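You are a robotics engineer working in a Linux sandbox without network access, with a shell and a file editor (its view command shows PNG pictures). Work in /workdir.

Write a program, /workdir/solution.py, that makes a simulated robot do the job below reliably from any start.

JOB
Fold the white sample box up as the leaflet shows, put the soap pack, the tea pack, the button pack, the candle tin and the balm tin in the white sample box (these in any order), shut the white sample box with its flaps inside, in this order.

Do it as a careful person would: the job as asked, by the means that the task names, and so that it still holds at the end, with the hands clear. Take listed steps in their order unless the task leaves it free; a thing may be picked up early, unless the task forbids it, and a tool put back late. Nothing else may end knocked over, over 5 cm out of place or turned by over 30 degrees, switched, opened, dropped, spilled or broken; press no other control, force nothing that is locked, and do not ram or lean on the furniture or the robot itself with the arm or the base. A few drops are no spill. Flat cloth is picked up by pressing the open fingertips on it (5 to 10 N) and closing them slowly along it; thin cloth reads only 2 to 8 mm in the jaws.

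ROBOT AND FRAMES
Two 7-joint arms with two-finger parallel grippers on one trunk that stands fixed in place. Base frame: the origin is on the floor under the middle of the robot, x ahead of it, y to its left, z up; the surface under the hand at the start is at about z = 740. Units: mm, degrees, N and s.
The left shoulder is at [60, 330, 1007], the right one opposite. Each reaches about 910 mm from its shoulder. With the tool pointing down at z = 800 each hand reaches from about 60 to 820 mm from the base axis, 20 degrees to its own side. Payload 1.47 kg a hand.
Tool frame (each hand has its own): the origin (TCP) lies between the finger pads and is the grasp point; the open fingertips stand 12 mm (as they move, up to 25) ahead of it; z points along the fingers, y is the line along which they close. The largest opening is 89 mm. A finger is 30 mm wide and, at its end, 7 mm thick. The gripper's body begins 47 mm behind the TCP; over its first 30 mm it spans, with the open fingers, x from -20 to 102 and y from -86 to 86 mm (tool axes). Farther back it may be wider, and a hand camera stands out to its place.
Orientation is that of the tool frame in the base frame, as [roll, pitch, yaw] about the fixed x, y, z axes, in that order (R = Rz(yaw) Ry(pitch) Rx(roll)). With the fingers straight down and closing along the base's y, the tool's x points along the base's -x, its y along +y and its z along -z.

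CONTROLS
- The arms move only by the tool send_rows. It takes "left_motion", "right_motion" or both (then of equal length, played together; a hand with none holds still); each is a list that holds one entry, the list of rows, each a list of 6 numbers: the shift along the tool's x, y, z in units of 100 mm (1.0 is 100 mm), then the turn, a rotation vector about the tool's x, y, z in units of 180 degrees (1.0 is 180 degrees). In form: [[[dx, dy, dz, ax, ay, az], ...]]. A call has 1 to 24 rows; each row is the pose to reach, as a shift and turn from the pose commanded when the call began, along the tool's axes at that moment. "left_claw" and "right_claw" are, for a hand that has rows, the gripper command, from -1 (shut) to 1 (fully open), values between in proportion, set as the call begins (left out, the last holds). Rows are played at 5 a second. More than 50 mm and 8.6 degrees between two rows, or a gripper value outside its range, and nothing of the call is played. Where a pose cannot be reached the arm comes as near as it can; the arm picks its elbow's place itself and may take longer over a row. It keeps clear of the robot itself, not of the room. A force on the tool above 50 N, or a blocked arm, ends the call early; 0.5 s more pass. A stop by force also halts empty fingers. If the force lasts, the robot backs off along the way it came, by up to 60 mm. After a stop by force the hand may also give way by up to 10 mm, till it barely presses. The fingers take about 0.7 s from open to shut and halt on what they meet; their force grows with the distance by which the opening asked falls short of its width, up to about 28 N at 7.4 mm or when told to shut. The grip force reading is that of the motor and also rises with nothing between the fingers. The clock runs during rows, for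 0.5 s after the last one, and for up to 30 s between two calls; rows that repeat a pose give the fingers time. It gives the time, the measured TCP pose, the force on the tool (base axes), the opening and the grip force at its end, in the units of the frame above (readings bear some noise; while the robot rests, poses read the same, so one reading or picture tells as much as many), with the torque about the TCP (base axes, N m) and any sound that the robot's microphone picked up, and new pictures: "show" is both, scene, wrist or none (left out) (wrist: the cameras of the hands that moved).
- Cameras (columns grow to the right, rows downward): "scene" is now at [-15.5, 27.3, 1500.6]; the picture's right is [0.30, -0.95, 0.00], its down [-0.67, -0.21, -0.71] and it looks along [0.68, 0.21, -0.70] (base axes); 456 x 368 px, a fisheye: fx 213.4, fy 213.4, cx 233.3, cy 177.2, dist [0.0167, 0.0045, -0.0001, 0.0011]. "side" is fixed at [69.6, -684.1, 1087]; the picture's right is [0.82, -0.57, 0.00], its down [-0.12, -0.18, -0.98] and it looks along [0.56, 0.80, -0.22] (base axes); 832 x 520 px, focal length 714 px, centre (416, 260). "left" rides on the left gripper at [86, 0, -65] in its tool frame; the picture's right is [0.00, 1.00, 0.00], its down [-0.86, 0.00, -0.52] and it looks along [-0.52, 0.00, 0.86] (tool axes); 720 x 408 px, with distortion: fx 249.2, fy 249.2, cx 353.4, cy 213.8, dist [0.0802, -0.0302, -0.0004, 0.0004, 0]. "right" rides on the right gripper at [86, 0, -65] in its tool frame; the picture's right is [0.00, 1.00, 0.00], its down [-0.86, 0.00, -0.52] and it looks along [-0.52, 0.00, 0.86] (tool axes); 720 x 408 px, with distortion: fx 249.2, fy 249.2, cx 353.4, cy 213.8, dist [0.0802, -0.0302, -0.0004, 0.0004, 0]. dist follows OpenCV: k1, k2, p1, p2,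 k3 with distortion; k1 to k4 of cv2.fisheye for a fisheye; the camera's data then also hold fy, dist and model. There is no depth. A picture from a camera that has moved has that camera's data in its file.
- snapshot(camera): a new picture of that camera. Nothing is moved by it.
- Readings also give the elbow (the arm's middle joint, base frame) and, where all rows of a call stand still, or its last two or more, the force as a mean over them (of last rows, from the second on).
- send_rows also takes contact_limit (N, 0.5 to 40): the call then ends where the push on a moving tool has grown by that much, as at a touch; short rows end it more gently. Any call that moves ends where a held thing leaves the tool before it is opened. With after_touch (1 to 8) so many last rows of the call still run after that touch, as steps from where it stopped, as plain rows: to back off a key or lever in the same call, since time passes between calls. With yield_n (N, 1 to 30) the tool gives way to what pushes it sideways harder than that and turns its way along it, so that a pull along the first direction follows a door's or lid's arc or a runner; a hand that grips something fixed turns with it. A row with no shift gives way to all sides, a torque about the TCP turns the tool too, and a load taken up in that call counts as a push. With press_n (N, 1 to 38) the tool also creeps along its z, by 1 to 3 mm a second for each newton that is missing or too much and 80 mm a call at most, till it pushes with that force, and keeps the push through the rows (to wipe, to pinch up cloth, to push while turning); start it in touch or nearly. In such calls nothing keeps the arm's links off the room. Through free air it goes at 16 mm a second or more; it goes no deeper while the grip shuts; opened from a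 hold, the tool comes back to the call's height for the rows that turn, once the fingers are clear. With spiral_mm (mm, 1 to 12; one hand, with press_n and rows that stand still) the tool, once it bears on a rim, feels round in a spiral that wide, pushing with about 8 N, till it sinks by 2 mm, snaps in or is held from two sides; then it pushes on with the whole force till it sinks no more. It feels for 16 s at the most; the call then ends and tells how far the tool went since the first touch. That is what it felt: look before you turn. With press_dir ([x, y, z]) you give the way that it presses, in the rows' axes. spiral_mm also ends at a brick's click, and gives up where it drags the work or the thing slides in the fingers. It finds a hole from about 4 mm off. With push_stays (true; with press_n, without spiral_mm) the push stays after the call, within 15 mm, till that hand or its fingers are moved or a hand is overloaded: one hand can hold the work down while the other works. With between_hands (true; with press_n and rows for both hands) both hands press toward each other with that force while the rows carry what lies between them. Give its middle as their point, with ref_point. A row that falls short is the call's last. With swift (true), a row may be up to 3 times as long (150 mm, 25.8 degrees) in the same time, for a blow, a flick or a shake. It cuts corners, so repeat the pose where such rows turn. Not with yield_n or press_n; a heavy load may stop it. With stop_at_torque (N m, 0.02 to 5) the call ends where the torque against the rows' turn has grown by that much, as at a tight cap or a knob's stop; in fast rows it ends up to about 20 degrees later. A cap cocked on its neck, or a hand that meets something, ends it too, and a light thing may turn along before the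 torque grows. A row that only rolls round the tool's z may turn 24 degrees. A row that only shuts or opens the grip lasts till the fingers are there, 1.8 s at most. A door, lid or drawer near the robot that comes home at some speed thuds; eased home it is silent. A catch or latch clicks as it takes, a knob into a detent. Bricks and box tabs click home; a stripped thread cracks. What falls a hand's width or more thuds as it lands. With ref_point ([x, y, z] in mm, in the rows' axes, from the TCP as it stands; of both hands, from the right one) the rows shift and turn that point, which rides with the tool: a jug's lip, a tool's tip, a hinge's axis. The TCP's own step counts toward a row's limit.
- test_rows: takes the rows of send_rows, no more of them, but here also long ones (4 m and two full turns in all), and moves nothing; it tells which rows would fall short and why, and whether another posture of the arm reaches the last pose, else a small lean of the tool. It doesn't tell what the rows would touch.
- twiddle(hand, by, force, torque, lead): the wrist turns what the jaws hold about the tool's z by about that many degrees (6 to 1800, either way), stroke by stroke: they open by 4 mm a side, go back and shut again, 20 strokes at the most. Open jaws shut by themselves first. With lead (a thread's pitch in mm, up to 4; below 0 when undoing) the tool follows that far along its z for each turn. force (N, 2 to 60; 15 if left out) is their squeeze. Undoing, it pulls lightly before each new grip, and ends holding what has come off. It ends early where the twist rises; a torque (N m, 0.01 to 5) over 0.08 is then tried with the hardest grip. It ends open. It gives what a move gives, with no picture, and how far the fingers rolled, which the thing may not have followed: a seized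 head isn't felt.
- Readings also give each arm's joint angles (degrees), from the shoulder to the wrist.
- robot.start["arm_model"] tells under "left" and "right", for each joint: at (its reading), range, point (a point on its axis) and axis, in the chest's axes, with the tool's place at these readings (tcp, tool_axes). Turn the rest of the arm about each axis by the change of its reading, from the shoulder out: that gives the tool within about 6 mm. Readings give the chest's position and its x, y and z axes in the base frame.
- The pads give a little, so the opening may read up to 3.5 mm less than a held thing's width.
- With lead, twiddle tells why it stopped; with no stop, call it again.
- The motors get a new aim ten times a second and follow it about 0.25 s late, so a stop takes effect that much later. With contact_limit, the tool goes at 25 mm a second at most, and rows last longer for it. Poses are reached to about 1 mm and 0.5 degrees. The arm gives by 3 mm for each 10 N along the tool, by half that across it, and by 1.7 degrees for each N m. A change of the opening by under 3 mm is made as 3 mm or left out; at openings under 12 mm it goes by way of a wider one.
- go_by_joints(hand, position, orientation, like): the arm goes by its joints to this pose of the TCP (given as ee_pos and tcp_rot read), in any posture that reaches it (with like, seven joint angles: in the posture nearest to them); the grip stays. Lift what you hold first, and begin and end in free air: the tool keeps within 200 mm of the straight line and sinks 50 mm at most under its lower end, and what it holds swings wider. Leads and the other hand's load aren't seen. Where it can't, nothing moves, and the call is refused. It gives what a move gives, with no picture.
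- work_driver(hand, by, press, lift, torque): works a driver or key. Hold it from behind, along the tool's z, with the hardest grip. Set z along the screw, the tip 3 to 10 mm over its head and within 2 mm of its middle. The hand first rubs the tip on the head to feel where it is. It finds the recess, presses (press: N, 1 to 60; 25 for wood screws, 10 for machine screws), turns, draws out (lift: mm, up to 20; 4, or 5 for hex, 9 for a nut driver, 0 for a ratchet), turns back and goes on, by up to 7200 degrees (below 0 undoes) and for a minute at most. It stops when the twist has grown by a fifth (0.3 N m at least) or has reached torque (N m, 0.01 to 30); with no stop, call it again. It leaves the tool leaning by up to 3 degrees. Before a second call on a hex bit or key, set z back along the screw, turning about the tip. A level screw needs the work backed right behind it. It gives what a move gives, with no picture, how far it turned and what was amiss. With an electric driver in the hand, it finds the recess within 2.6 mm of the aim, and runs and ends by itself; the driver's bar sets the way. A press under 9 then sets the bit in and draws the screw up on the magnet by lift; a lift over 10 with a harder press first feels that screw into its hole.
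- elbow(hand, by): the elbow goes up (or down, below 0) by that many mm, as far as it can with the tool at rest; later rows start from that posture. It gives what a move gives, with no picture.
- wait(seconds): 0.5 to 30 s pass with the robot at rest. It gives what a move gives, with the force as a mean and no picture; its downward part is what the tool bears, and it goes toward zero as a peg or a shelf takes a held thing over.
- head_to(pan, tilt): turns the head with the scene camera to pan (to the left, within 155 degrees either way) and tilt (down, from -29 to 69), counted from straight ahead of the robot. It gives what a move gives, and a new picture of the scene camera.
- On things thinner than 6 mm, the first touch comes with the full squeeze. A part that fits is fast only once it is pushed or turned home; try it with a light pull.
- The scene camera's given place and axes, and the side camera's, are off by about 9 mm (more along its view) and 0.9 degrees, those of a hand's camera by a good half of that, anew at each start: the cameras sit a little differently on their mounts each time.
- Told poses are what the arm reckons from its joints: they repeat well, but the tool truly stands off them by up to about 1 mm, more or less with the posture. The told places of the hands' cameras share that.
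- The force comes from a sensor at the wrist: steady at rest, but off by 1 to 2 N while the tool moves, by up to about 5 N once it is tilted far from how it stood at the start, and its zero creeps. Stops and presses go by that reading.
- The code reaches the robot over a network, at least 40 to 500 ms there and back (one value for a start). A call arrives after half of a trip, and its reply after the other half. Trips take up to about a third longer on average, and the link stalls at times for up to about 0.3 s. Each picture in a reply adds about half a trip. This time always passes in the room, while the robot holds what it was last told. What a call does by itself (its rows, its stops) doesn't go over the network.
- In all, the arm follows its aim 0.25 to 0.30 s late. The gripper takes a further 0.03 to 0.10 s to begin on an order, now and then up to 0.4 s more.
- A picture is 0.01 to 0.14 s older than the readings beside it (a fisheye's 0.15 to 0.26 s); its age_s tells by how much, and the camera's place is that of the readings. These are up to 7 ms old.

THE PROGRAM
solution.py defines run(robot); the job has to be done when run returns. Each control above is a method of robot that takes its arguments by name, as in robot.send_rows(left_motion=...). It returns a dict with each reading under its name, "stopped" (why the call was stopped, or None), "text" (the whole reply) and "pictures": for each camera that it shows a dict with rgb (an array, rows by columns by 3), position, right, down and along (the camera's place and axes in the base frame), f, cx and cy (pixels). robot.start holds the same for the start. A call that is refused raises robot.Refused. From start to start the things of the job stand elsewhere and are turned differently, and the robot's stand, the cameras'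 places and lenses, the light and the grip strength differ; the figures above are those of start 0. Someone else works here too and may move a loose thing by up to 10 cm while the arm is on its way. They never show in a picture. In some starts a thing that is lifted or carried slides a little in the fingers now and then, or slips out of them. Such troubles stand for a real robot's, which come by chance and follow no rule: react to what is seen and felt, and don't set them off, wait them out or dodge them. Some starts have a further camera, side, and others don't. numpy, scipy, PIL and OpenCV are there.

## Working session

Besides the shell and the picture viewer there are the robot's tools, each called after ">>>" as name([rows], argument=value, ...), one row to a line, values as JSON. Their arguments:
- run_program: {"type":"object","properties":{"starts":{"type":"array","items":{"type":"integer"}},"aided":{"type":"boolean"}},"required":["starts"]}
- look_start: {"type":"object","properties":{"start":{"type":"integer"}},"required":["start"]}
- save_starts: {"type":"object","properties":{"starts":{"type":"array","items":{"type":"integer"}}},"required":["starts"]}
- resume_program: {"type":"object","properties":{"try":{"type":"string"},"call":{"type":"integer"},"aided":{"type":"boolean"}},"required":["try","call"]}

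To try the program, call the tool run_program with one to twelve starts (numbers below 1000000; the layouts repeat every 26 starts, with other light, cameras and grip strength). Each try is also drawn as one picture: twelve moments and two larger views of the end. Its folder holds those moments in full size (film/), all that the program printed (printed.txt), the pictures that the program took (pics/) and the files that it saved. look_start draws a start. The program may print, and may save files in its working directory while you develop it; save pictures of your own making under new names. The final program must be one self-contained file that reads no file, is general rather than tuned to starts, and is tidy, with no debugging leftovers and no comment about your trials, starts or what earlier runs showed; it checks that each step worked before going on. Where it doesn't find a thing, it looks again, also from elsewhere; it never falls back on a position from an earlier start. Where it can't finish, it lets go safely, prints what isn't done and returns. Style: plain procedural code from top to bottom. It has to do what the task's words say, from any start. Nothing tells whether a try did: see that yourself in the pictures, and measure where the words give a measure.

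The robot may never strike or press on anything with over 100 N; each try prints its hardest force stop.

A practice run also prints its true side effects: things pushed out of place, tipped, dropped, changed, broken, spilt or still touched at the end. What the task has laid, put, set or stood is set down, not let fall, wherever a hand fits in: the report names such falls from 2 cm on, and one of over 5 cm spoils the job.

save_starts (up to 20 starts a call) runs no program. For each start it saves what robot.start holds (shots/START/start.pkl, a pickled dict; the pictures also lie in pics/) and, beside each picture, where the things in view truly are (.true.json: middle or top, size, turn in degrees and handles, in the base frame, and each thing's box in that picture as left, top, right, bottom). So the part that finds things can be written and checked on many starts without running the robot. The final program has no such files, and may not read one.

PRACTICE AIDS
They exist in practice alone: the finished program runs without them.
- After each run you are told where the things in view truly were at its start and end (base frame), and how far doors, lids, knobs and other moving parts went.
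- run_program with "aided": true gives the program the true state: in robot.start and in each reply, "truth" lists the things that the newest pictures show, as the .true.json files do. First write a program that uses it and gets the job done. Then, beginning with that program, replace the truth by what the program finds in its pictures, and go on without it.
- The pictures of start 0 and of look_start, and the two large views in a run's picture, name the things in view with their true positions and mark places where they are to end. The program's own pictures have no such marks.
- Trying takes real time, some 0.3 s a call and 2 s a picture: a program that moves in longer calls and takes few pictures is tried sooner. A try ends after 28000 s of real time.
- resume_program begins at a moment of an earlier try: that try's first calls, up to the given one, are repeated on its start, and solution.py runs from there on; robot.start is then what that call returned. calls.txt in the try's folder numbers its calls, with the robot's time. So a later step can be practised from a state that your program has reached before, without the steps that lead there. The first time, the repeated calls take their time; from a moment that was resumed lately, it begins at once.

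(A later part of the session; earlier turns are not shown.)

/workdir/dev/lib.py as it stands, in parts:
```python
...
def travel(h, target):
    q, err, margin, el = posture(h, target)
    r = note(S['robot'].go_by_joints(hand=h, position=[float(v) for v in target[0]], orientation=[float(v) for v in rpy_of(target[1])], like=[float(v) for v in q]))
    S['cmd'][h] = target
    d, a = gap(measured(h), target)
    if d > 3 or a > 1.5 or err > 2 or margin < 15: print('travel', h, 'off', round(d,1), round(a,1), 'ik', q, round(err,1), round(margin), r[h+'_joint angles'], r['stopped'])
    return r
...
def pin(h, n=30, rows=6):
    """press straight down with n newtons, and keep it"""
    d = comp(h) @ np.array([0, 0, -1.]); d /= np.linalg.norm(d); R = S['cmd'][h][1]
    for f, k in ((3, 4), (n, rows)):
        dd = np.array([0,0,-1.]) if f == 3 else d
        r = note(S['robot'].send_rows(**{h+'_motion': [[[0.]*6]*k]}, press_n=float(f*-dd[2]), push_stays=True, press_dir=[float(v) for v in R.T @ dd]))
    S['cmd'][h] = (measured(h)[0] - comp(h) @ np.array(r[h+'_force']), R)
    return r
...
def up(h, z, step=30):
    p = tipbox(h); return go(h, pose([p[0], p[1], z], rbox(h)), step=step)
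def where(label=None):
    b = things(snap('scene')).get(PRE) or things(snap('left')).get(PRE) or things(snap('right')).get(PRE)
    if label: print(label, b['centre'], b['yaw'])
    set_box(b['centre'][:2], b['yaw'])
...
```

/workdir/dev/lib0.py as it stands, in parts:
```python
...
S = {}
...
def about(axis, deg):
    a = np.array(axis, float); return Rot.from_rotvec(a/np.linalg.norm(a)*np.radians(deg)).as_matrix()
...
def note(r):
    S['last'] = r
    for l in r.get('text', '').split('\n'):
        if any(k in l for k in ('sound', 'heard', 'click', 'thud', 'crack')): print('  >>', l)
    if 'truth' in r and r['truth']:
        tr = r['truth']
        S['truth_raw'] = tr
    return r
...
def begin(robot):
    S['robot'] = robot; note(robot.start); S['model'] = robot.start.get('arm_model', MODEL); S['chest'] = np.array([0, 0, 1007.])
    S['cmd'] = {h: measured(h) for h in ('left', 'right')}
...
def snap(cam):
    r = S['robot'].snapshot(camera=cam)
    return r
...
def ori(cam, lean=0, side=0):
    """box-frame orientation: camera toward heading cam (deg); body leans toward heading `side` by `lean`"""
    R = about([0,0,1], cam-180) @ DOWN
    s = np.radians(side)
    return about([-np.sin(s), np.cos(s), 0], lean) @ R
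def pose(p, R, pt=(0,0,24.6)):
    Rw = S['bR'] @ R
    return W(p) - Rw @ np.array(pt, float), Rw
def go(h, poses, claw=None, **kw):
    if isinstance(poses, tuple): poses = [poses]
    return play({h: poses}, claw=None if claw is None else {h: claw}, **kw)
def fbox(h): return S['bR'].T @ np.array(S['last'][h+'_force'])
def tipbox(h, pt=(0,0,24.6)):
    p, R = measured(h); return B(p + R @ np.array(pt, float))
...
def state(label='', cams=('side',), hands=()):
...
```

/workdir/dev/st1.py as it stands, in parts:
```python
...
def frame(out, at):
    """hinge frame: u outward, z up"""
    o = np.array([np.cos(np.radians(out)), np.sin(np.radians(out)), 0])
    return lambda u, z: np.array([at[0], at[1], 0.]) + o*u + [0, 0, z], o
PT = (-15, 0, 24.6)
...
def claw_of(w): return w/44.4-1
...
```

```bash
cd /workdir; ls; ls dev runs | head -80; wc -l dev/*.py; head -c 5000 runs/031_start4/printed.txt
```

```text
dev
pics
runs
shots
solution.py
start0
v
dev:
e1.py
fitc.py
kin.py
lib.py
lib0.py
st1.py
tools.py

runs:
003_start0
004_start0
005_start0
006_start16
007_start16
008_start16
009_start16
010_start16
011_start16
012_start16
013_start16
014_start16
015_start16
016_start16
017_start16
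018_start4
019_start4
020_start4
021_start4
022_start4
023_start4
024_start4
025_start4
026_start4
027_start4
028_start4
029_start4
030_start4
031_start4
    3 dev/e1.py
   15 dev/fitc.py
   61 dev/kin.py
  191 dev/lib.py
  130 dev/lib0.py
  202 dev/st1.py
   25 dev/tools.py
  627 total
box [462.0, -115.0, 742.0] 1.0
[  1.3 280.4  -0.3] [-0.2  3.9  6.4]
scoop | LS=89 RS=89 RF=90 FW=90 WT=83 IW=97 LID=12 RW=86 FL=83 | box [-0. -4.  1.] 0 tilt 0 ?LF,LB,RB,BW,LW l [  1.3 274.5  42.7] F[-0.7  8.   1.1]
50 | LS=89 RS=89 RF=90 FW=90 WT=83 IW=97 LID=54 RW=86 FL=81 | box [-1. -3.  1.] 0 tilt 0 ?LF,LB,RB,BW,LW l [ -1.2 204.6 128.7] F[-0.3  0.7  0.4]
80 | LS=89 RS=89 LF=90 RF=90 LB=87 RB=87 FW=90 WT=83 IW=97 | box [-1. -1.  2.] 0 tilt 0 ?BW,LID,LW,RW,FL l [ -1.1 120.8 167.5] F[-0.4 -0.3 -0.4]
97 | LS=89 RS=89 LF=90 RF=90 LB=87 RB=87 FW=90 WT=83 IW=97 | box [-1.  0.  2.] 0 tilt 0 ?BW,LID,LW,RW,FL l [ -0.9  68.2 168.6] F[-0.2 -0.5 -0.5]
free | LS=89 RS=89 LF=90 RF=90 FW=90 WT=83 IW=97 LID=21 FL=81 | box [-2.  0.  2.] 0 tilt 0 ?LB,RB,BW,LW,RW l [ -0.1 254.8 143.4] F[-0.6 -0.4 -0.3]
box [460.0, -116.0, 742.0] 1.0
R [ -0.2 -63.6  60.6] [-1.7  0.3  9.1]
95 | LS=89 RS=89 LF=90 RF=90 LB=87 RB=87 FW=90 WT=82 IW=97 | box [0. 0. 2.] 0 tilt 0 ?BW,LID,LW,RW,FL l [ -0.8  73.4 170.9] F[-0.7 -0.3 -0.3]
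15 | LS=89 RS=89 LF=90 RF=90 LB=87 RB=87 FW=90 WT=82 IW=97 | box [0. 0. 2.] 0 tilt 0 ?BW,LID,LW,RW,FL l [ -0.1  62.3 160.2] F[-0.9 -0.4 -0.1] r [ -0.  -77.7  54.9] F[-1.5  0.   9.2]
30 | LS=89 RS=89 LF=90 RF=90 LB=87 RB=87 FW=90 WT=82 IW=97 | box [0. 0. 2.] 0 tilt 0 ?BW,LID,LW,RW,FL l [  0.3  41.9 137.9] F[-0.4 -0.4 -0.3] r [  0.1 -77.7  54.9] F[-0.9  0.4  8.2]
45 | LS=89 RS=89 LF=90 RF=90 LB=87 RB=87 FW=90 WT=82 IW=97 | box [0. 0. 2.] 0 tilt 0 ?BW,LID,LW,RW,FL l [  0.1  32.3 113.7] F[-0.4 -0.5 -0.1] r [  0.1 -77.7  54.9] F[-1.1  0.4  9. ]
60 | LS=89 RS=89 LF=90 RF=90 LB=87 RB=87 FW=90 WT=82 IW=97 | box [0. 0. 2.] 0 tilt 0 ?BW,LID,LW,RW,FL l [-1.  27.  93.2] F[-0.2 -0.6 -0.1] r [  0.2 -77.8  54.9] F[-1.1  0.2  9. ]
68 | LS=89 RS=89 LF=90 RF=90 LB=87 RB=87 FW=90 WT=82 IW=97 | box [0. 0. 2.] 0 tilt 0 ?BW,LID,LW,RW,FL l [-0.9 22.4 83.9] F[-0.2 -0.3 -0.1] r [  0.2 -77.8  54.8] F[-0.7  0.2  8.4]
73 | LS=89 RS=89 LF=90 RF=90 LB=87 RB=87 FW=90 WT=82 IW=97 | box [0. 0. 2.] 0 tilt 0 ?BW,LID,LW,RW,FL l [-0.6 19.4 78.4] F[-0.1 -0.8 -0.1] r [  0.2 -77.8  54.8] F[-0.8  0.2  8.9]
77 | LS=89 RS=89 LF=90 RF=90 LB=87 RB=87 FW=90 WT=82 IW=97 | box [0. 0. 2.] 0 tilt 0 ?BW,LID,LW,RW,FL l [-0.9 18.4 73.2] F[-0.3 -0.4 -0.2] r [  0.3 -77.8  54.8] F[-0.9  0.2  8.8]
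84 | LS=89 RS=89 LF=90 RF=90 LB=87 RB=87 FW=90 WT=82 IW=97 | box [0. 0. 2.] 0 tilt 0 ?BW,LID,LW,RW,FL l [-1.2 12.1 64.2] F[-0.5 -0.6 -0.3]
90 | LS=89 RS=89 LF=90 RF=90 LB=87 RB=87 FW=90 WT=82 IW=97 | box [0. 0. 2.] 0 tilt 0 ?BW,LID,LW,RW,FL l [-1.   6.3 56.6] F[-0.4 -0.5 -0.1]
pressed | LS=89 RS=89 LF=90 LB=87 RB=87 FW=90 WT=82 IW=97 | box [0. 0. 1.] 0 tilt 0 ?RF,LID,LW,RW,FL l [-14.8  18.7   2.7] F[-0.1 -0.6  2.5]
free | LS=89 RS=89 LF=90 RF=90 LB=87 RB=87 FW=90 WT=82 IW=97 | box [0. 0. 2.] 0 tilt 0 ?BW,LID,LW,RW,FL 
later | LS=89 RS=89 LF=90 RF=90 LB=87 RB=87 FW=90 WT=82 IW=97 | box [0. 0. 2.] 0 tilt 0 ?BW,LID,LW,RW,FL 
```

```bash
cd /workdir/dev; cat lib0.py kin.py
```

```text
import numpy as np, cv2, json, pickle
from scipy.spatial.transform import Rotation as Rot
np.set_printoptions(precision=1, suppress=True, linewidth=200)
S = {}

def rot_of(rpy): return Rot.from_euler('xyz', rpy, degrees=True).as_matrix()
def rpy_of(R): return Rot.from_matrix(R).as_euler('xyz', degrees=True)
def about(axis, deg):
    a = np.array(axis, float); return Rot.from_rotvec(a/np.linalg.norm(a)*np.radians(deg)).as_matrix()
DOWN = np.diag([-1., 1., -1.])
def note(r):
    S['last'] = r
    for l in r.get('text', '').split('\n'):
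        if any(k in l for k in ('sound', 'heard', 'click', 'thud', 'crack')): print('  >>', l)
    if 'truth' in r and r['truth']:
        tr = r['truth']
        S['truth_raw'] = tr
    return r
def measured(h):
    r = S['last']; return np.array(r[h+'_ee_pos'], float), rot_of(r[h+'_tcp_rot'])
def begin(robot):
    S['robot'] = robot; note(robot.start); S['model'] = robot.start.get('arm_model', MODEL); S['chest'] = np.array([0, 0, 1007.])
    S['cmd'] = {h: measured(h) for h in ('left', 'right')}
def lerp(a, b, t):
    rv = Rot.from_matrix(a[1].T @ b[1]).as_rotvec()
    return a[0] + (b[0]-a[0])*t, a[1] @ Rot.from_rotvec(rv*t).as_matrix()
def gap(a, b):
    return np.linalg.norm(a[0]-b[0]), np.degrees(Rot.from_matrix(a[1].T @ b[1]).magnitude())
def row_of(c, p):
    return [float(v) for v in np.r_[c[1].T @ (p[0]-c[0])/100, Rot.from_matrix(c[1].T @ p[1]).as_rotvec()/np.pi]]
def play(paths, step=40, turn=8, claw=None, **kw):
    """paths: {hand: [pose,...]} equal length"""
    hands = list(paths); n = len(paths[hands[0]])
    rows = {h: [] for h in hands}; prev = {h: S['cmd'][h] for h in hands}
    for i in range(n):
        k = 1
        for h in hands:
            d, a = gap(prev[h], paths[h][i]); k = max(k, int(np.ceil(d/step)), int(np.ceil(a/turn)))
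        for h in hands:
            rows[h] += [lerp(prev[h], paths[h][i], (j+1)/k) for j in range(k)]; prev[h] = paths[h][i]
    N = len(rows[hands[0]]); i = 0
    show = kw.pop('show', None)
    while i < N:
        j = i
        while j < min(N, i+24) and all(gap(S['cmd'][h], rows[h][j])[1] < 170 for h in hands): j += 1
        a = dict(kw)
        for h in hands:
            a[h+'_motion'] = [[row_of(S['cmd'][h], p) for p in rows[h][i:j]]]
            if claw and h in claw: a[h+'_claw'] = float(claw[h])
        if show and j == N: a['show'] = show
        r = note(S['robot'].send_rows(**a))
        for h in hands: S['cmd'][h] = rows[h][j-1]
        if r['stopped']:
            for h in hands: S['cmd'][h] = measured(h)
            if 'as was asked' not in r['stopped']: print('stopped:', r['stopped'])
            return r
        for h in hands:
            d, a_ = gap(measured(h), S['cmd'][h])
            if 'out of reach' not in r['text'] and d > 1.3 and np.linalg.norm(r[h+'_force']) < 1.2: S['cmd'][h] = (measured(h)[0], S['cmd'][h][1])
            if 'out of reach' in r['text'] and (d > 3 or a_ > 2):
                print('SHORT', h, round(d,1), round(a_,1), r[h+'_joint angles'], [l for l in r['text'].split('\n') if ':' not in l[:24] and 'allow' not in l])
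                raise SystemExit
        i = j
    return r
def move(h, p, R=None, claw=None, **kw):
    if R is None: R = S['cmd'][h][1]
    return play({h: [(np.array(p, float), R)]}, claw=None if claw is None else {h: claw}, **kw)
def snap(cam):
    r = S['robot'].snapshot(camera=cam)
    return r
PRE = 'white sample box'
def things(r):
    t = r.get('truth') or []
    if isinstance(t, dict): t = t.get('things', [])
    return {x['name']: x for x in t}
def set_box(xy, yaw):
    S['bo'] = np.array([xy[0], xy[1], 740.]); S['bR'] = about([0,0,1], yaw); S['yaw'] = yaw
def true_box(r):
    b = things(r)[PRE]; set_box(b['centre'][:2], b['yaw']); return b
def W(p): return S['bo'] + S['bR'] @ np.array(p, float)
def B(p): return S['bR'].T @ (np.array(p, float) - S['bo'])
def tip_len(w): return float(np.interp(w, [0, 21.6, 44.8, 67, 88.8], [24.6, 25.3, 23.7, 19.5, 12.6]))
def ori(cam, lean=0, side=0):
    """box-frame orientation: camera toward heading cam (deg); body leans toward heading `side` by `lean`"""
    R = about([0,0,1], cam-180) @ DOWN
    s = np.radians(side)
    return about([-np.sin(s), np.cos(s), 0], lean) @ R
def pose(p, R, pt=(0,0,24.6)):
    Rw = S['bR'] @ R
    return W(p) - Rw @ np.array(pt, float), Rw
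def go(h, poses, claw=None, **kw):
    if isinstance(poses, tuple): poses = [poses]
    return play({h: poses}, claw=None if claw is None else {h: claw}, **kw)
def fbox(h): return S['bR'].T @ np.array(S['last'][h+'_force'])
def tipbox(h, pt=(0,0,24.6)):
    p, R = measured(h); return B(p + R @ np.array(pt, float))
SHORT = {'left side':'LS','right side':'RS','left front ear':'LF','right front ear':'RF','left back ear':'LB','right back ear':'RB','front wall':'FW','wall top':'WT','inner wall':'IW','back wall':'BW','lid':'LID','left lid wing':'LW','right lid wing':'RW','lid flap':'FL'}
def state(label='', cams=('side',), hands=()):
    T = {}
    for c in cams: T.update(things(snap(c)))
    s = ' '.join('%s=%.0f' % (v, T[PRE+' '+k]['now']) for k, v in SHORT.items() if PRE+' '+k in T and abs(T[PRE+' '+k]['now']) > 0.5)
    miss = [v for k, v in SHORT.items() if PRE+' '+k not in T]
    b = T.get(PRE)
    bs = '' if not b else ' box %s %.0f tilt %s' % (B(b['centre']).round(0), b['yaw']-S['yaw'], b.get('tilt'))
    print(label, '|', s, '|' + bs, '?'+','.join(miss), ' '.join('%s %s F%s' % (h[0], tipbox(h), fbox(h)) for h in hands))
    return T
MODEL = {'left': {'at': [80.57, -20.38, -58.61, 122.31, -18.43, 69.58, -149.57], 'range': [[-175.0, 175.0], [-116.0, 118.0], [-175.0, 175.0], [-3.0, 181.0], [-175.0, 175.0], [-95.0, 178.0], [-175.0, 175.0]], 'point': [[60.0, 330.0, 0.0], [60.0, 330.0, 0.0], [43.3, 430.6, 274.7], [91.7, 412.7, 284.2], [403.5, 259.2, 234.0], [403.5, 259.2, 234.0], [469.2, 220.8, 137.1]], 'axis': [[0.0, 0.0, -1.0], [0.9865, 0.1638, 0.0], [0.057, -0.3435, -0.9374], [0.3828, 0.8747, -0.2972], [-0.8098, 0.4725, 0.3478], [0.5037, 0.8639, -0.0008], [-0.0007, 0.0014, 1.0]], 'slides': [False, False, False, False, False, False, False], 'tcp': [469.3, 220.6, -12.7], 'tool_axes':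 [[-1.0, -0.0033, -0.0007], [-0.0033, 1.0, -0.0014], [0.0007, -0.0014, -1.0]]}, 'right': {'at': [-60.73, 36.85, 84.52, 98.98, -37.38, 79.54, -149.7], 'range': [[-175.0, 175.0], [-116.0, 118.0], [-175.0, 175.0], [-3.0, 181.0], [-175.0, 175.0], [-95.0, 178.0], [-175.0, 175.0]], 'point': [[60.0, -330.0, 0.0], [60.0, -330.0, 0.0], [145.9, -483.3, 234.5], [193.5, -461.2, 231.4], [517.6, -326.1, 229.9], [517.6, -326.1, 229.9], [583.2, -287.8, 132.9]], 'axis': [[0.0, 0.0, 1.0], [0.8723, 0.4889, 0.0], [0.2932, -0.5232, 0.8002], [-0.3062, 0.7415, 0.597], [0.8489, 0.4965, -0.1814], [-0.5049, 0.8632, 0.0], [0.0001, 0.0001, -1.0]], 'slides': [False, False, False, False, False, False, False], 'tcp': [583.2, -287.8, -16.9], 'tool_axes': [[-1.0, -0.0004, -0.0001], [-0.0004, 1.0, 0.0001], [0.0001, 0.0001, -1.0]]}}
def extra(r): return [l for l in r['text'].split('\n') if not l.startswith(('left', 'right', 'chest', 'head', 'time'))]
def hold(h, n=12, rows=3, d=None):
    R = S['cmd'][h][1]
    a = {h+'_motion': [[[0.]*6]*rows], 'press_n': n, 'push_stays': True, 'press_dir': [float(v) for v in R.T @ (np.array([0,0,-1.]) if d is None else d)]}
    r = note(S['robot'].send_rows(**a)); S['cmd'][h] = measured(h)
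    return r
def press(h, shifts, n, d, **kw):
    """shifts and d in box frame, from the present pose"""
    R = S['cmd'][h][1]; M = R.T @ S['bR']
    a = {h+'_motion': [[[float(v) for v in M @ np.array(s, float)/100] + [0., 0., 0.] for s in shifts]], 'press_n': n, 'press_dir': [float(v) for v in M @ np.array(d, float)]}
    r = note(S['robot'].send_rows(**a, **kw)); S['cmd'][h] = (measured(h)[0], R)
    if r['stopped']: print(r['stopped'])
    return r
def hold2(h, n=25):
    R = S['cmd'][h][1]; dn = [float(v) for v in R.T @ np.array([0,0,-1.])]
    shift = np.zeros(3); last = None
    for f, k in ((n*0.3, 5), (n*0.65, 3), (n, 3), (n, 2)):
        rows = [[float(v) for v in R.T @ shift*min(1, (i+1)/2)/100] + [0.]*3 for i in range(k)]
        r = note(S['robot'].send_rows(**{h+'_motion': [rows]}, press_n=f, push_stays=True, press_dir=dn))
        F = np.array(r[h+'_force']); print('  hold', shift, F, tipbox(h))
        shift = np.r_[F[:2], 0]/4.0
    S['cmd'][h] = (measured(h)[0], R)
    return r

def rodrigues(a, t):
    K = np.array([[0, -a[2], a[1]], [a[2], 0, -a[0]], [-a[1], a[0], 0]])
    return np.eye(3) + np.sin(t)*K + (1-np.cos(t))*K@K
def fk(h, q):
    m = S['model'][h]; R = np.eye(3); t = S['chest'].copy(); pts = []; axs = []
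    for i in range(7):
        a = np.array(m['axis'][i]); a = a/np.linalg.norm(a); p = np.array(m['point'][i])
        pts.append(R@p+t); axs.append(R@a)
        Q = rodrigues(a, np.radians(q[i]-m['at'][i])); t = R@(p-Q@p)+t; R = R@Q
    return R@np.array(m['tcp'])+t, R@np.array(m['tool_axes']).T, np.array(pts), np.array(axs)
def ik(h, target, q, iters=60, pull=0.15):
    rng = np.array(S['model'][h]['range']); q = np.array(q, float); mid = rng.mean(1); half = (rng[:,1]-rng[:,0])/2
    for it in range(iters):
        p, R, pts, axs = fk(h, q)
        e = np.r_[(target[0]-p)/300, Rot.from_matrix(target[1]@R.T).as_rotvec()]
        J = np.vstack([np.cross(axs, p-pts).T/300, axs.T])
        Ji = J.T@np.linalg.inv(J@J.T+1e-4*np.eye(6))
        g = -((q-mid)/half)**7*3
        g[:3] += np.cross(axs[:3], pts[3]-pts[:3])[:, 2]/300
        dq = Ji@e + (np.eye(7)-Ji@J)@g*(pull if it < iters-6 else 0)
        dq *= min(1, 0.35/np.abs(dq).max()) if np.abs(dq).max() > 0 else 1
        q = np.clip(q+np.degrees(dq), rng[:,0]+1, rng[:,1]-1)
    p, R, pts, axs = fk(h, q); d, a = gap((p, R), target)
    return q, d+5*a, float(np.min(half-np.abs(q-mid))), pts[3]
def posture(h, target):
    best = None
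    s = 1 if h == 'left' else -1
    for j7 in (-120, 0, 120):
        q, err, margin, el = ik(h, target, [20*s, 10, 0, 90, 0, 75, j7])
        sc = -err*10 + min(margin, 35) + el[2]/20
        if best is None or sc > best[0]: best = (sc, q, err, margin, el)
    return best[1:]
def travel(h, target):
    q, err, margin, el = posture(h, target)
    r = note(S['robot'].go_by_joints(hand=h, position=[float(v) for v in target[0]], orientation=[float(v) for v in rpy_of(target[1])], like=[float(v) for v in q]))
    S['cmd'][h] = target
    d, a = gap(measured(h), target)
    if d > 3 or a > 1.5 or err > 2 or margin < 15: print('travel', h, 'off', round(d,1), round(a,1), 'ik', q, round(err,1), round(margin), r[h+'_joint angles'], r['stopped'])
    return r
STIFF = np.array([587, 972, 1e9, 930, 3700, 780, 1e9])*1000
def comp(h):
    p, R, pts, axs = fk(h, S['last'][h+'_joint angles'])
    J = np.cross(axs, p-pts).T
    return J @ np.diag(1/STIFF) @ J.T + np.eye(3)/4.0
def pin(h, n=30, rows=6):
    """press straight down with n newtons, and keep it"""
    d = comp(h) @ np.array([0, 0, -1.]); d /= np.linalg.norm(d); R = S['cmd'][h][1]
    for f, k in ((3, 4), (n, rows)):
        dd = np.array([0,0,-1.]) if f == 3 else d
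        r = note(S['robot'].send_rows(**{h+'_motion': [[[0.]*6]*k]}, press_n=float(f*-dd[2]), push_stays=True, press_dir=[float(v) for v in R.T @ dd]))
    S['cmd'][h] = (measured(h)[0] - comp(h) @ np.array(r[h+'_force']), R)
    return r
def rbox(h): return S['bR'].T @ S['cmd'][h][1]
def up(h, z, step=30):
    p = tipbox(h); return go(h, pose([p[0], p[1], z], rbox(h)), step=step)
def where(label=None):
    b = things(snap('scene')).get(PRE) or things(snap('left')).get(PRE) or things(snap('right')).get(PRE)
    if label: print(label, b['centre'], b['yaw'])
    set_box(b['centre'][:2], b['yaw'])
L, Rr = 'left', 'right'
```

```bash
cd /workdir/dev; cat st1.py; echo ------; cat e1.py; echo -----; cat tools.py
```

```text
def drag(h, goal):
    for k in range(4):
        d = np.r_[goal - S['bo'][:2], 0]
        if np.linalg.norm(d) < 8: break
        R0 = S['bR'].T @ ori(-20)
        (travel if k == 0 else go)(h, pose([0,10,30], R0))
        go(h, pose([0,10,7], R0), claw=-1)
        press(h, [(0,0,0)]*5, 12, (0,0,-1))
        d = S['bR'].T @ d; n = np.linalg.norm(d); d *= (n*1.03+6)/n
        m = int(min(24, max(6, n/6)))
        press(h, [d*(i+1)/m for i in range(m)], 12, (0,0,-1)); up(h, 30); where('drag')
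def frame(out, at):
    """hinge frame: u outward, z up"""
    o = np.array([np.cos(np.radians(out)), np.sin(np.radians(out)), 0])
    return lambda u, z: np.array([at[0], at[1], 0.]) + o*u + [0, 0, z], o
PT = (-15, 0, 24.6)
def edge_lift(h, out, at, length, n, upto=52):
    P, o = frame(out, at); R = ori(out)
    go(h, pose(P(length+4, 4), R, PT), step=20)
    press(h, [(0,0,0)]*5, 3, (0,0,-1)); z0 = tipbox(h, PT)
    press(h, [(0,0,0)]*6, n, -o); z1 = tipbox(h, PT)
    press(h, [-o*length*(1-np.cos(t)) + [0,0,2+length*np.sin(t)] for t in np.radians(np.linspace(upto/13, upto, 13))], n, -o)
    print('  lift', z0, z1, tipbox(h, PT), fbox(h))
def fold_arc(h, out, at, r, a0, a1):
    P, o = frame(out, at); R = ori(out)
    def f(a):
        t = np.radians(a); return pose(P(r*np.cos(t)+1.3*np.sin(t), 1.3+r*np.sin(t)-1.3*np.cos(t)), R, PT)
    return go(h, [f(a) for a in np.linspace(a0, a1, int(abs(a1-a0)/7)+2)])
def side(worker, holder, s):
    out = 0 if s > 0 else 180
    P, o = frame(out, (86.5*s, 0))
    play({holder: [pose([-58*s,0,7], ori(out+180))], worker: [pose(P(62, 30), ori(out), PT)]}, step=25, claw={L:-1, Rr:-1})
    pin(holder, 32); state('pinned', (worker,), hands=(holder,))
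    edge_lift(worker, out, (86.5*s, 0), 53.3, 14); state('lifted', (worker,), hands=(holder, worker))
    fold_arc(worker, out, (86.5*s, 0), 42, 75, 132); note(S['robot'].wait(seconds=10)); state('over', (worker,), hands=(holder, worker))
    fold_arc(worker, out, (86.5*s, 0), 42, 132, 60); state('free', (worker,), hands=(holder, worker))
    play({holder: [pose([-58*s,0,75], ori(out+180))], worker: [pose(P(45, 75), ori(out), PT)]}, step=25)
    where('box')
def ear(worker, holder, sx, sy, cam, amax=150):
    hinge = np.array([88.5*sx, 73.2*sy, 0])
    def f(a, z=15):
        t = np.radians(a); e = np.array([-sx*np.sin(t), sy*np.cos(t), 0]); n = np.array([sx*np.cos(t), sy*np.sin(t), 0])
        return pose(hinge + 40*e + 15.5*n + [0,0,z], ori(cam))
    go(worker, [f(-45, 75), f(-45, 60)]); go(worker, f(-45), contact_limit=4)
    go(worker, [f(a) for a in np.arange(-30, amax+1, 10)]); note(S['robot'].wait(seconds=6)); state('ear', (worker,), hands=(holder, worker))
    go(worker, [f(a) for a in np.arange(amax-10, 50, -10)]+[f(60, 75)]); state('free', (worker,))
def ears():
    play({L: [pose([-58,0,90], ori(180))], Rr: [pose([150,-60,90], ori(0))]})
    go(Rr, pose([120,-120,90], ori(-90)))
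    travel(L, pose([-110,110,90], ori(90)))
    for worker, holder, sy in ((L, Rr, 1), (Rr, L, -1)):
        for sx in ((-1, 1) if sy > 0 else (1, -1)):
            play({holder: [pose([-55*sx,-40*sy,90], ori(-90*sy))], worker: [pose([115*sx,100*sy,90], ori(90*sy))]})
            go(holder, pose([-55*sx,-40*sy,7], ori(-90*sy)), step=25); pin(holder, 20)
            ear(worker, holder, sx, sy, 90*sy, 150 if sy > 0 else 140)
            up(holder, 90)
    where('box')
def edge_lift2(h, out, at, length, n, top, log=False):
    P, o = frame(out, at); R = ori(out)
    go(h, pose(P(length+4, 4), R, PT), step=20)
    press(h, [(0,0,0)]*5, 3, (0,0,-1))
    press(h, [(0,0,0)]*6, n, -o)
    zs = np.r_[0, 1.5, 3, 4.5, 6.5, 9, np.arange(12, top+1, 3.5)]
    path = np.array([-o*(length-np.sqrt(length**2-max(z-2,0)**2)) + [0,0,z] for z in zs])
    m = 6 if log else 24
    for i in range(0, len(path)-1, m):
        press(h, path[i+1:i+1+m]-path[i], n, -o)
        if log: state('lift', (h,), hands=(h,))
def press_path(h, poses, n, d, **kw):
    """poses as from the first one, which stands for the present pose"""
    R = S['cmd'][h][1]
    r = note(S['robot'].send_rows(**{h+'_motion': [[row_of(poses[0], p) for p in poses[1:]]]}, press_n=n, press_dir=[float(v) for v in R.T @ S['bR'] @ np.array(d, float)], **kw))
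    S['cmd'][h] = (measured(h)[0] - comp(h) @ np.array(r[h+'_force']), R @ poses[0][1].T @ poses[-1][1])
    if r['stopped']: print(r['stopped'])
    return r
def scoop(h, out, at, length, n, lean=28):
    P, o = frame(out, at); R = ori(out)
    go(h, pose(P(length+4, 4), R, PT), step=20)
    press(h, [(0,0,0)]*5, 3, (0,0,-1))
    press(h, [(0,0,0)]*6, n, -o)
    zs = [0, 1.5, 3, 4.5, 6.5, 9, 11.5, 14, 16, 18, 19, 20, 21, 22, 22, 22, 22, 22]
    ls = [0, 0, 0, 0, 0, 0, 0, .1, .25, .4, .55, .7, .85, 1, 1, 1, 1, 1]
    us = [0, 0, 0, 0, 0, 0, 0, 0, 0, 0, 0, .5, 1, 2, 3, 4, 5, 6]
    press_path(h, [pose(P(np.sqrt(length**2-max(z-2,0)**2)-u, z), ori(out, lean*l, out), PT) for z, l, u in zip(zs, ls, us)], n, -o)

def front():
    RL = ori(90, 20, 90); pl = (15,0,24.6)
    play({L: [pose([0,25,90], RL, pl)], Rr: [pose([0,-200,75], ori(-90), PT)]})
    go(L, pose([0,25,7], RL, pl), step=25); pin(L, 28)
    scoop(Rr, -90, (0,-76.5), 112, 8); state('scoop', ('right',), hands=(Rr,))
    if fbox(Rr)[1] > -1: raise SystemExit
    R = ori(-90, 28, -90)
    go(Rr, [pose([0, -77.8-94*np.cos(t), 94*np.sin(t)], R, PT) for t in np.radians(np.arange(20, 91, 10))], step=8); state('up', ('right',), hands=(Rr,))
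    for a in (30, 45, 60, 75, 90, 105):
        t = np.radians(a)
        go(Rr, pose([0, -76.5+44*np.sin(t)-1.3*np.cos(t), 54.5+44*np.cos(t)+1.3*np.sin(t)], ori(-90, 28*(1-a/105), -90), PT), step=6); state(a, ('right',), hands=(Rr,))
        if np.linalg.norm(fbox(Rr)) > 15: break
    snap('side')

def square():
    play({L: [pose([-125,0,90], ori(90))], Rr: [pose([125,0,90], ori(-90))]})
    play({L: [pose([-125,0,35], ori(90))], Rr: [pose([125,0,35], ori(-90))]})
    play({L: [pose([-99,0,35], ori(90))], Rr: [pose([99,0,35], ori(-90))]}, step=5); state('square', ('right', 'left'), hands=(L, Rr))
    play({L: [pose([-115,0,35], ori(90)), pose([-115,0,90], ori(90))], Rr: [pose([115,0,35], ori(-90)), pose([115,0,90], ori(-90))]}); state('free', ('right', 'left'))
    where('box')
def claw_of(w): return w/44.4-1
def sounds():
    for l in extra(S['last']):
        if 'sound' in l or 'heard' in l or 'click' in l: print('  >>', l)
def hold_ears():
    RL = ori(90, 12, 90)
    def at(y, z, w): return pose([0, y, z], RL, (0,0,tip_len(w)))
    play({L: [at(74, 90, 88.8), at(74, 68, 88.8)]}, claw={L: 1})
    go(L, at(74, 45, 88.8), contact_limit=2); z = tipbox(L, (0,0,12.6))[2]; print('ear top', z); state('touch', ('left',), hands=(L,))
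    go(L, [at(72, z-4, 78), at(70, z-6, 78)], claw=claw_of(78)); state('78', ('left',), hands=(L,))
    go(L, [at(65, z-9, 68), at(60, z-10, 68)], claw=claw_of(68)); state('68', ('left',), hands=(L,))
    pin(L, 30); state('held', ('left',), hands=(L,))
def front2():
    play({Rr: [pose([0,-200,75], ori(-90), PT)]})
    hold_ears()
    scoop(Rr, -90, (0,-76.5), 112, 8); state('scoop', ('right',), hands=(Rr,))
    if fbox(Rr)[1] > -1: raise SystemExit
    R = ori(-90, 28, -90)
    go(Rr, [pose([0, -77.8-94*np.cos(t), 94*np.sin(t)], R, PT) for t in np.radians(np.arange(20, 91, 10))], step=8); state('up', ('right',), hands=(Rr, L))
    for a in (30, 60, 80, 92):
        t = np.radians(a)
        go(Rr, pose([0, -76.5+44*np.sin(t)-1.3*np.cos(t), 54.5+44*np.cos(t)+1.3*np.sin(t)], ori(-90, 28*(1-a/105), -90), PT), step=6); state(a, ('right',), hands=(Rr,))
        if np.linalg.norm(fbox(Rr)) > 15: break
    note(S['robot'].wait(seconds=6))
    go(Rr, [pose([0,-50,85], ori(-90), PT), pose([0,-90,95], ori(-90), PT), pose([0,-140,85], ori(-90), PT)], step=15); state('free', ('right',))
def roll():
    R = ori(0)
    def at(y, z, w): return pose([0, y-w/2-2, z], R, (0,0,tip_len(w)))
    go(Rr, at(-150, 80, 44), claw=claw_of(44))
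    for y, z in ((-110, 77), (-72, 77), (-48, 66), (-40, 55), (-39, 42), (-39, 28)):
        go(Rr, at(y, z, 44), step=6); state((y, z), ('right',), hands=(Rr,))
        if np.linalg.norm(fbox(Rr)) > 20: raise SystemExit
    for w, z in ((30, 22), (18, 20), (10, 20), (0, 20)):
        go(Rr, [at(min(-79+max(w, 9.3)+2, 0), z, max(w, 9.3))]*3, claw=claw_of(w)); state(w, ('right',), hands=(Rr,)); print(S['last']['right_gripper_width'], S['last']['right_finger_force']); sounds()
    go(Rr, [at(-67.7, 20, 9.3)]*3, claw=claw_of(30)); state('open', ('right',), hands=(Rr,)); sounds()
def world_pose(xy, z, heading, w):
    R = about([0,0,1], heading-180) @ DOWN
    return np.array([xy[0], xy[1], 740+z+tip_len(w)]), R
def near_heading(a, want): return want + (a-want+90) % 180 - 90
def park(name, to):
    t = things(snap('scene'))[name]; w = t['size'][1]
    hd = near_heading(t['yaw'], 0)
    go(Rr, world_pose(t['centre'], 90, hd, w), claw=claw_of(w+22)); go(Rr, world_pose(t['centre'], 6, hd, w), step=25)
    go(Rr, [world_pose(t['centre'], 6, hd, w)]*3, claw=-1); print(name, S['last']['right_gripper_width'], fbox(Rr))
    go(Rr, world_pose(t['centre'], 45, hd, w)); print(fbox(Rr)); go(Rr, [world_pose(to, 45, 0, w), world_pose(to, 12, 0, w)])
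    go(Rr, world_pose(to, 2, 0, w), contact_limit=2)
    go(Rr, [S['cmd'][Rr]]*2, claw=claw_of(w+12)); go(Rr, world_pose(to, 90, 0, w))
def grip_wall():
    R = ori(0)
    go(Rr, [pose([0,-73.2,90], R), pose([0,-73.2,15], R)], claw=claw_of(35), step=25)
    go(Rr, [pose([0,-73.2,15], R)]*3, claw=-1)
def free_wall():
    go(Rr, [S['cmd'][Rr]]*2, claw=claw_of(25)); up(Rr, 90)
def move_box(xy, yaw):
    grip_wall(); set_box(xy, yaw); go(Rr, pose([0,-73.2,15], ori(0)), step=20, turn=4); free_wall(); where('moved')
def crease(worker, holder, out, at, length, hold_at, amax, n=14):
    P, o = frame(out, at); hold_at = np.array(hold_at, float); RH = ori(out+180, 12, out+180); ph = (15,0,24.6)
    play({holder: [pose(hold_at+[0,0,80], RH, ph)], worker: [pose(P(length+9, 75), ori(out), PT)]}, claw={L:-1, Rr:-1})
    play({holder: [pose(hold_at+[0,0,7], RH, ph)], worker: [pose(P(length+9, 30), ori(out), PT)]}, step=25)
    pin(holder, 32)
    edge_lift(worker, out, at, length, n); state('lifted', (worker,), hands=(holder, worker))
    fold_arc(worker, out, at, length-10, 75, amax); note(S['robot'].wait(seconds=8)); state('over', (worker,), hands=(holder, worker))
    fold_arc(worker, out, at, length-10, amax, 60); state('free', (worker,), hands=(holder, worker))
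    play({holder: [pose(hold_at+[0,0,80], RH, ph)], worker: [pose(P(45, 75), ori(out), PT)]}, step=25)
    where('box')
def raise_lid():
    h = L; P, o = frame(90, (0,76.5)); R = ori(90); length = 197.5; n = 7
    go(Rr, pose([0,-73.2,110], ori(-45))); grip_wall(); pin(Rr, 8)
    go(h, [pose(P(length+14, 75), R, PT), pose(P(length+14, 4), R, PT)], step=20)
    press(h, [(0,0,0)]*5, 3, (0,0,-1))
    press(h, [(0,0,0)]*8, n, -o); print(tipbox(h, PT), fbox(h))
    zs = [0, 1.5, 3, 5, 8, 11, 15, 19, 23, 27, 31, 35, 39, 43, 46, 48, 50, 50, 50]
    ls = np.clip((np.arange(len(zs))-7)/8, 0, 1)
    press_path(h, [pose(P(np.sqrt(length**2-max(z-2,0)**2), z), ori(90, 28*l, 90), PT) for z, l in zip(zs, ls)], n, -o); state('scoop', ('left',), hands=(L,))
    R = ori(90, 28, 90)
    for a0, a1 in ((18, 50), (50, 80), (80, 97)):
        go(h, [pose(P(178*np.cos(t), 178*np.sin(t)), R, PT) for t in np.radians(np.linspace(a0, a1, 6))], step=15); state(a1, ('left',), hands=(L,))
    note(S['robot'].wait(seconds=8))
    go(h, [pose(P(178*np.cos(t), 178*np.sin(t)), R, PT) for t in np.radians(np.linspace(97, 45, 9))]+[pose(P(165, 150), R, PT)], step=20); state('free', ('left',), hands=(L,))
    free_wall(); where('box')
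def shut():
    RR = ori(-90, 22, -90)
    go(Rr, [pose([0,-90,110], ori(-45)), pose([0,-64.5,80], RR, PT)], claw=-1)
    go(Rr, pose([0,-64.5,50], RR, PT), contact_limit=2); pin(Rr, 8); print('R', tipbox(Rr, PT), fbox(Rr))
    R = ori(90, 28, 90); P, o = frame(90, (0,76.5))
    go(L, [pose(P(178*np.cos(t), 178*np.sin(t)), R, PT) for t in np.radians(np.linspace(45, 95, 9))], step=20); state(95, ('left',), hands=(L,))
    def at(a, r, lean):
        t = np.radians(a); return pose([0, 76.5-r*np.sin(t)+1.3*np.cos(t), 54.5+r*np.cos(t)+1.3*np.sin(t)], ori(90, lean, 90), PT)
    for a, r, lean in ((15, 115, 22), (30, 100, 15), (45, 85, 8), (60, 75, 0), (68, 75, 0), (73, 75, 0), (77, 75, 0)):
        go(L, at(a, r, lean), step=8); state(a, ('left',), hands=(L, Rr))
        if np.linalg.norm(fbox(L)) > 20: raise SystemExit
    go(Rr, [pose([0,-80,70], RR, PT), pose([0,-130,110], RR, PT)], step=15)
    for a, r in ((84, 80), (90, 85)):
        go(L, at(a, r, 0), step=5); state(a, ('left',), hands=(L,))
    pin(L, 15); note(S['robot'].wait(seconds=10)); state('pressed', ('left',), hands=(L,))
    up(L, 150, 10); state('free', ('left', 'right'))
    note(S['robot'].wait(seconds=20)); state('later', ('left', 'right'))
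------
def run(robot):
    begin(robot); where('box')
    raise_lid(); snap('side'); shut(); snap('side')
-----
import numpy as np, cv2, json
def load(png):
    c=json.load(open(png[:-4]+'.json')); c={k:(np.array(v) if isinstance(v,list) else v) for k,v in c.items()}
    c['rgb']=cv2.imread(png)[:,:,::-1].copy(); return c
def project(c,P):
    P=np.asarray(P,float)-c['position']
    x,y,z=P@c['right'],P@c['down'],P@c['along']
    m=c.get('model'); fy=c.get('fy',c['f'])
    if m=='fisheye':
        r=np.hypot(x,y)+1e-9; t=np.arctan2(r,z); k=c['dist']
        td=t*(1+k[0]*t**2+k[1]*t**4+k[2]*t**6+k[3]*t**8); u,v=x/r*td,y/r*td
    else:
        z=np.maximum(z,1e-3); u,v=x/z,y/z
        if m=='radial':
            k1,k2,p1,p2,k3=c['dist']; r2=u*u+v*v; bad=r2>3.0; g=1+k1*r2+k2*r2*r2+k3*r2**3
            u,v=u*g+2*p1*u*v+p2*(r2+2*u*u), v*g+p1*(r2+2*v*v)+2*p2*u*v
            u=np.where(bad,1e3,u)
    return np.stack([c['cx']+c['f']*u,c['cy']+fy*v],-1)
def ortho(c,org,yaw,xr,yr,z,res):
    xs=np.arange(xr[0],xr[1],res); ys=np.arange(yr[1],yr[0],-res); X,Y=np.meshgrid(xs,ys)
    a=np.radians(yaw); P=np.stack([org[0]+X*np.cos(a)-Y*np.sin(a),org[1]+X*np.sin(a)+Y*np.cos(a),np.full_like(X,z)],-1)
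    uv=project(c,P).astype('float32'); return cv2.remap(c['rgb'],uv[...,0],uv[...,1],cv2.INTER_CUBIC)
def bright(im,top=235):
    im=im.astype(float); im=im/np.percentile(im,99.5); return np.clip(np.clip(im,0,2)**0.8*top,0,255).astype('uint8')
def save(name,rgb): cv2.imwrite('/workdir/v/'+name+'.png',np.ascontiguousarray(rgb[:,:,::-1]))
```

```bash
cd /workdir/dev; cat >> st1.py <<'EOF'
def about_bw(a):
    """rigid motion of the lid in the box frame when the back wall stands at a"""
    Q = about([1,0,0], a); c = np.array([0, 76.5, 1.3])
    return lambda p, R: pose(c + Q @ (np.array(p, float)-c), Q @ R)
def raise_lid2():
    RH = ori(-90, 20, -90)
    travel(Rr, pose([0,-73,110], RH)); go(Rr, pose([0,-73,65], RH), claw=-1); go(Rr, pose([0,-73,45], RH), contact_limit=2); pin(Rr, 10); print('R', tipbox(Rr), fbox(Rr))
    R = ori(180, 10, 90); p = [0, 272.7+25*np.sin(np.radians(10)), 26]
    go(L, pose([0, 290, 100], ori(90))); go(L, pose([0, 290, 100], R), claw=claw_of(40)); go(L, pose(p, R), step=20)
    go(L, [pose(p, R)]*3, claw=-1); state('pinch', ('left',), hands=(L,)); print(S['last']['left_gripper_width'])
    for a0, a1 in ((0, 25), (25, 55)):
        go(L, [about_bw(a)(p, R) for a in np.linspace(a0, a1, 8)]); state(a1, ('left', 'scene'), hands=(L, Rr))
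    note(S['robot'].wait(seconds=4))
    go(L, [about_bw(a)(p, R) for a in np.linspace(55, 35, 5)]); state(35, ('left', 'scene'), hands=(L, Rr))
    go(L, [about_bw(35)(p, R)]*2, claw=claw_of(40)); go(L, about_bw(35)([0, 285, 80], R)); state('free', ('left', 'scene'), hands=(L, Rr))
    P, o = frame(90, (0,76.5)); R = ori(90, 40, 90)
    go(L, [pose([0, 270, 190], ori(135)), pose([0, 300, 150], R, PT), pose(P(205*np.cos(.35), 205*np.sin(.35)), R, PT)]); state('behind', ('left', 'scene'), hands=(L, Rr))
    for a0, a1 in ((20, 50), (50, 80), (80, 94)):
        go(L, [pose(P(175*np.cos(t), 175*np.sin(t)), R, PT) for t in np.radians(np.linspace(a0, a1, 6))], step=15); state(a1, ('left', 'scene'), hands=(L,))
    note(S['robot'].wait(seconds=8))
    go(L, [pose(P(175*np.cos(t), 175*np.sin(t)), R, PT) for t in np.radians(np.linspace(94, 40, 9))], step=20); state('free', ('left', 'scene'), hands=(L,))
    up(Rr, 110); where('box')
EOF
cat > e1.py <<'EOF'
def run(robot):
    begin(robot); where('box')
    raise_lid2(); snap('side')
EOF
cat lib0.py kin.py > lib.py; cat lib.py st1.py e1.py > ../solution.py
```

```text
(no output)
```

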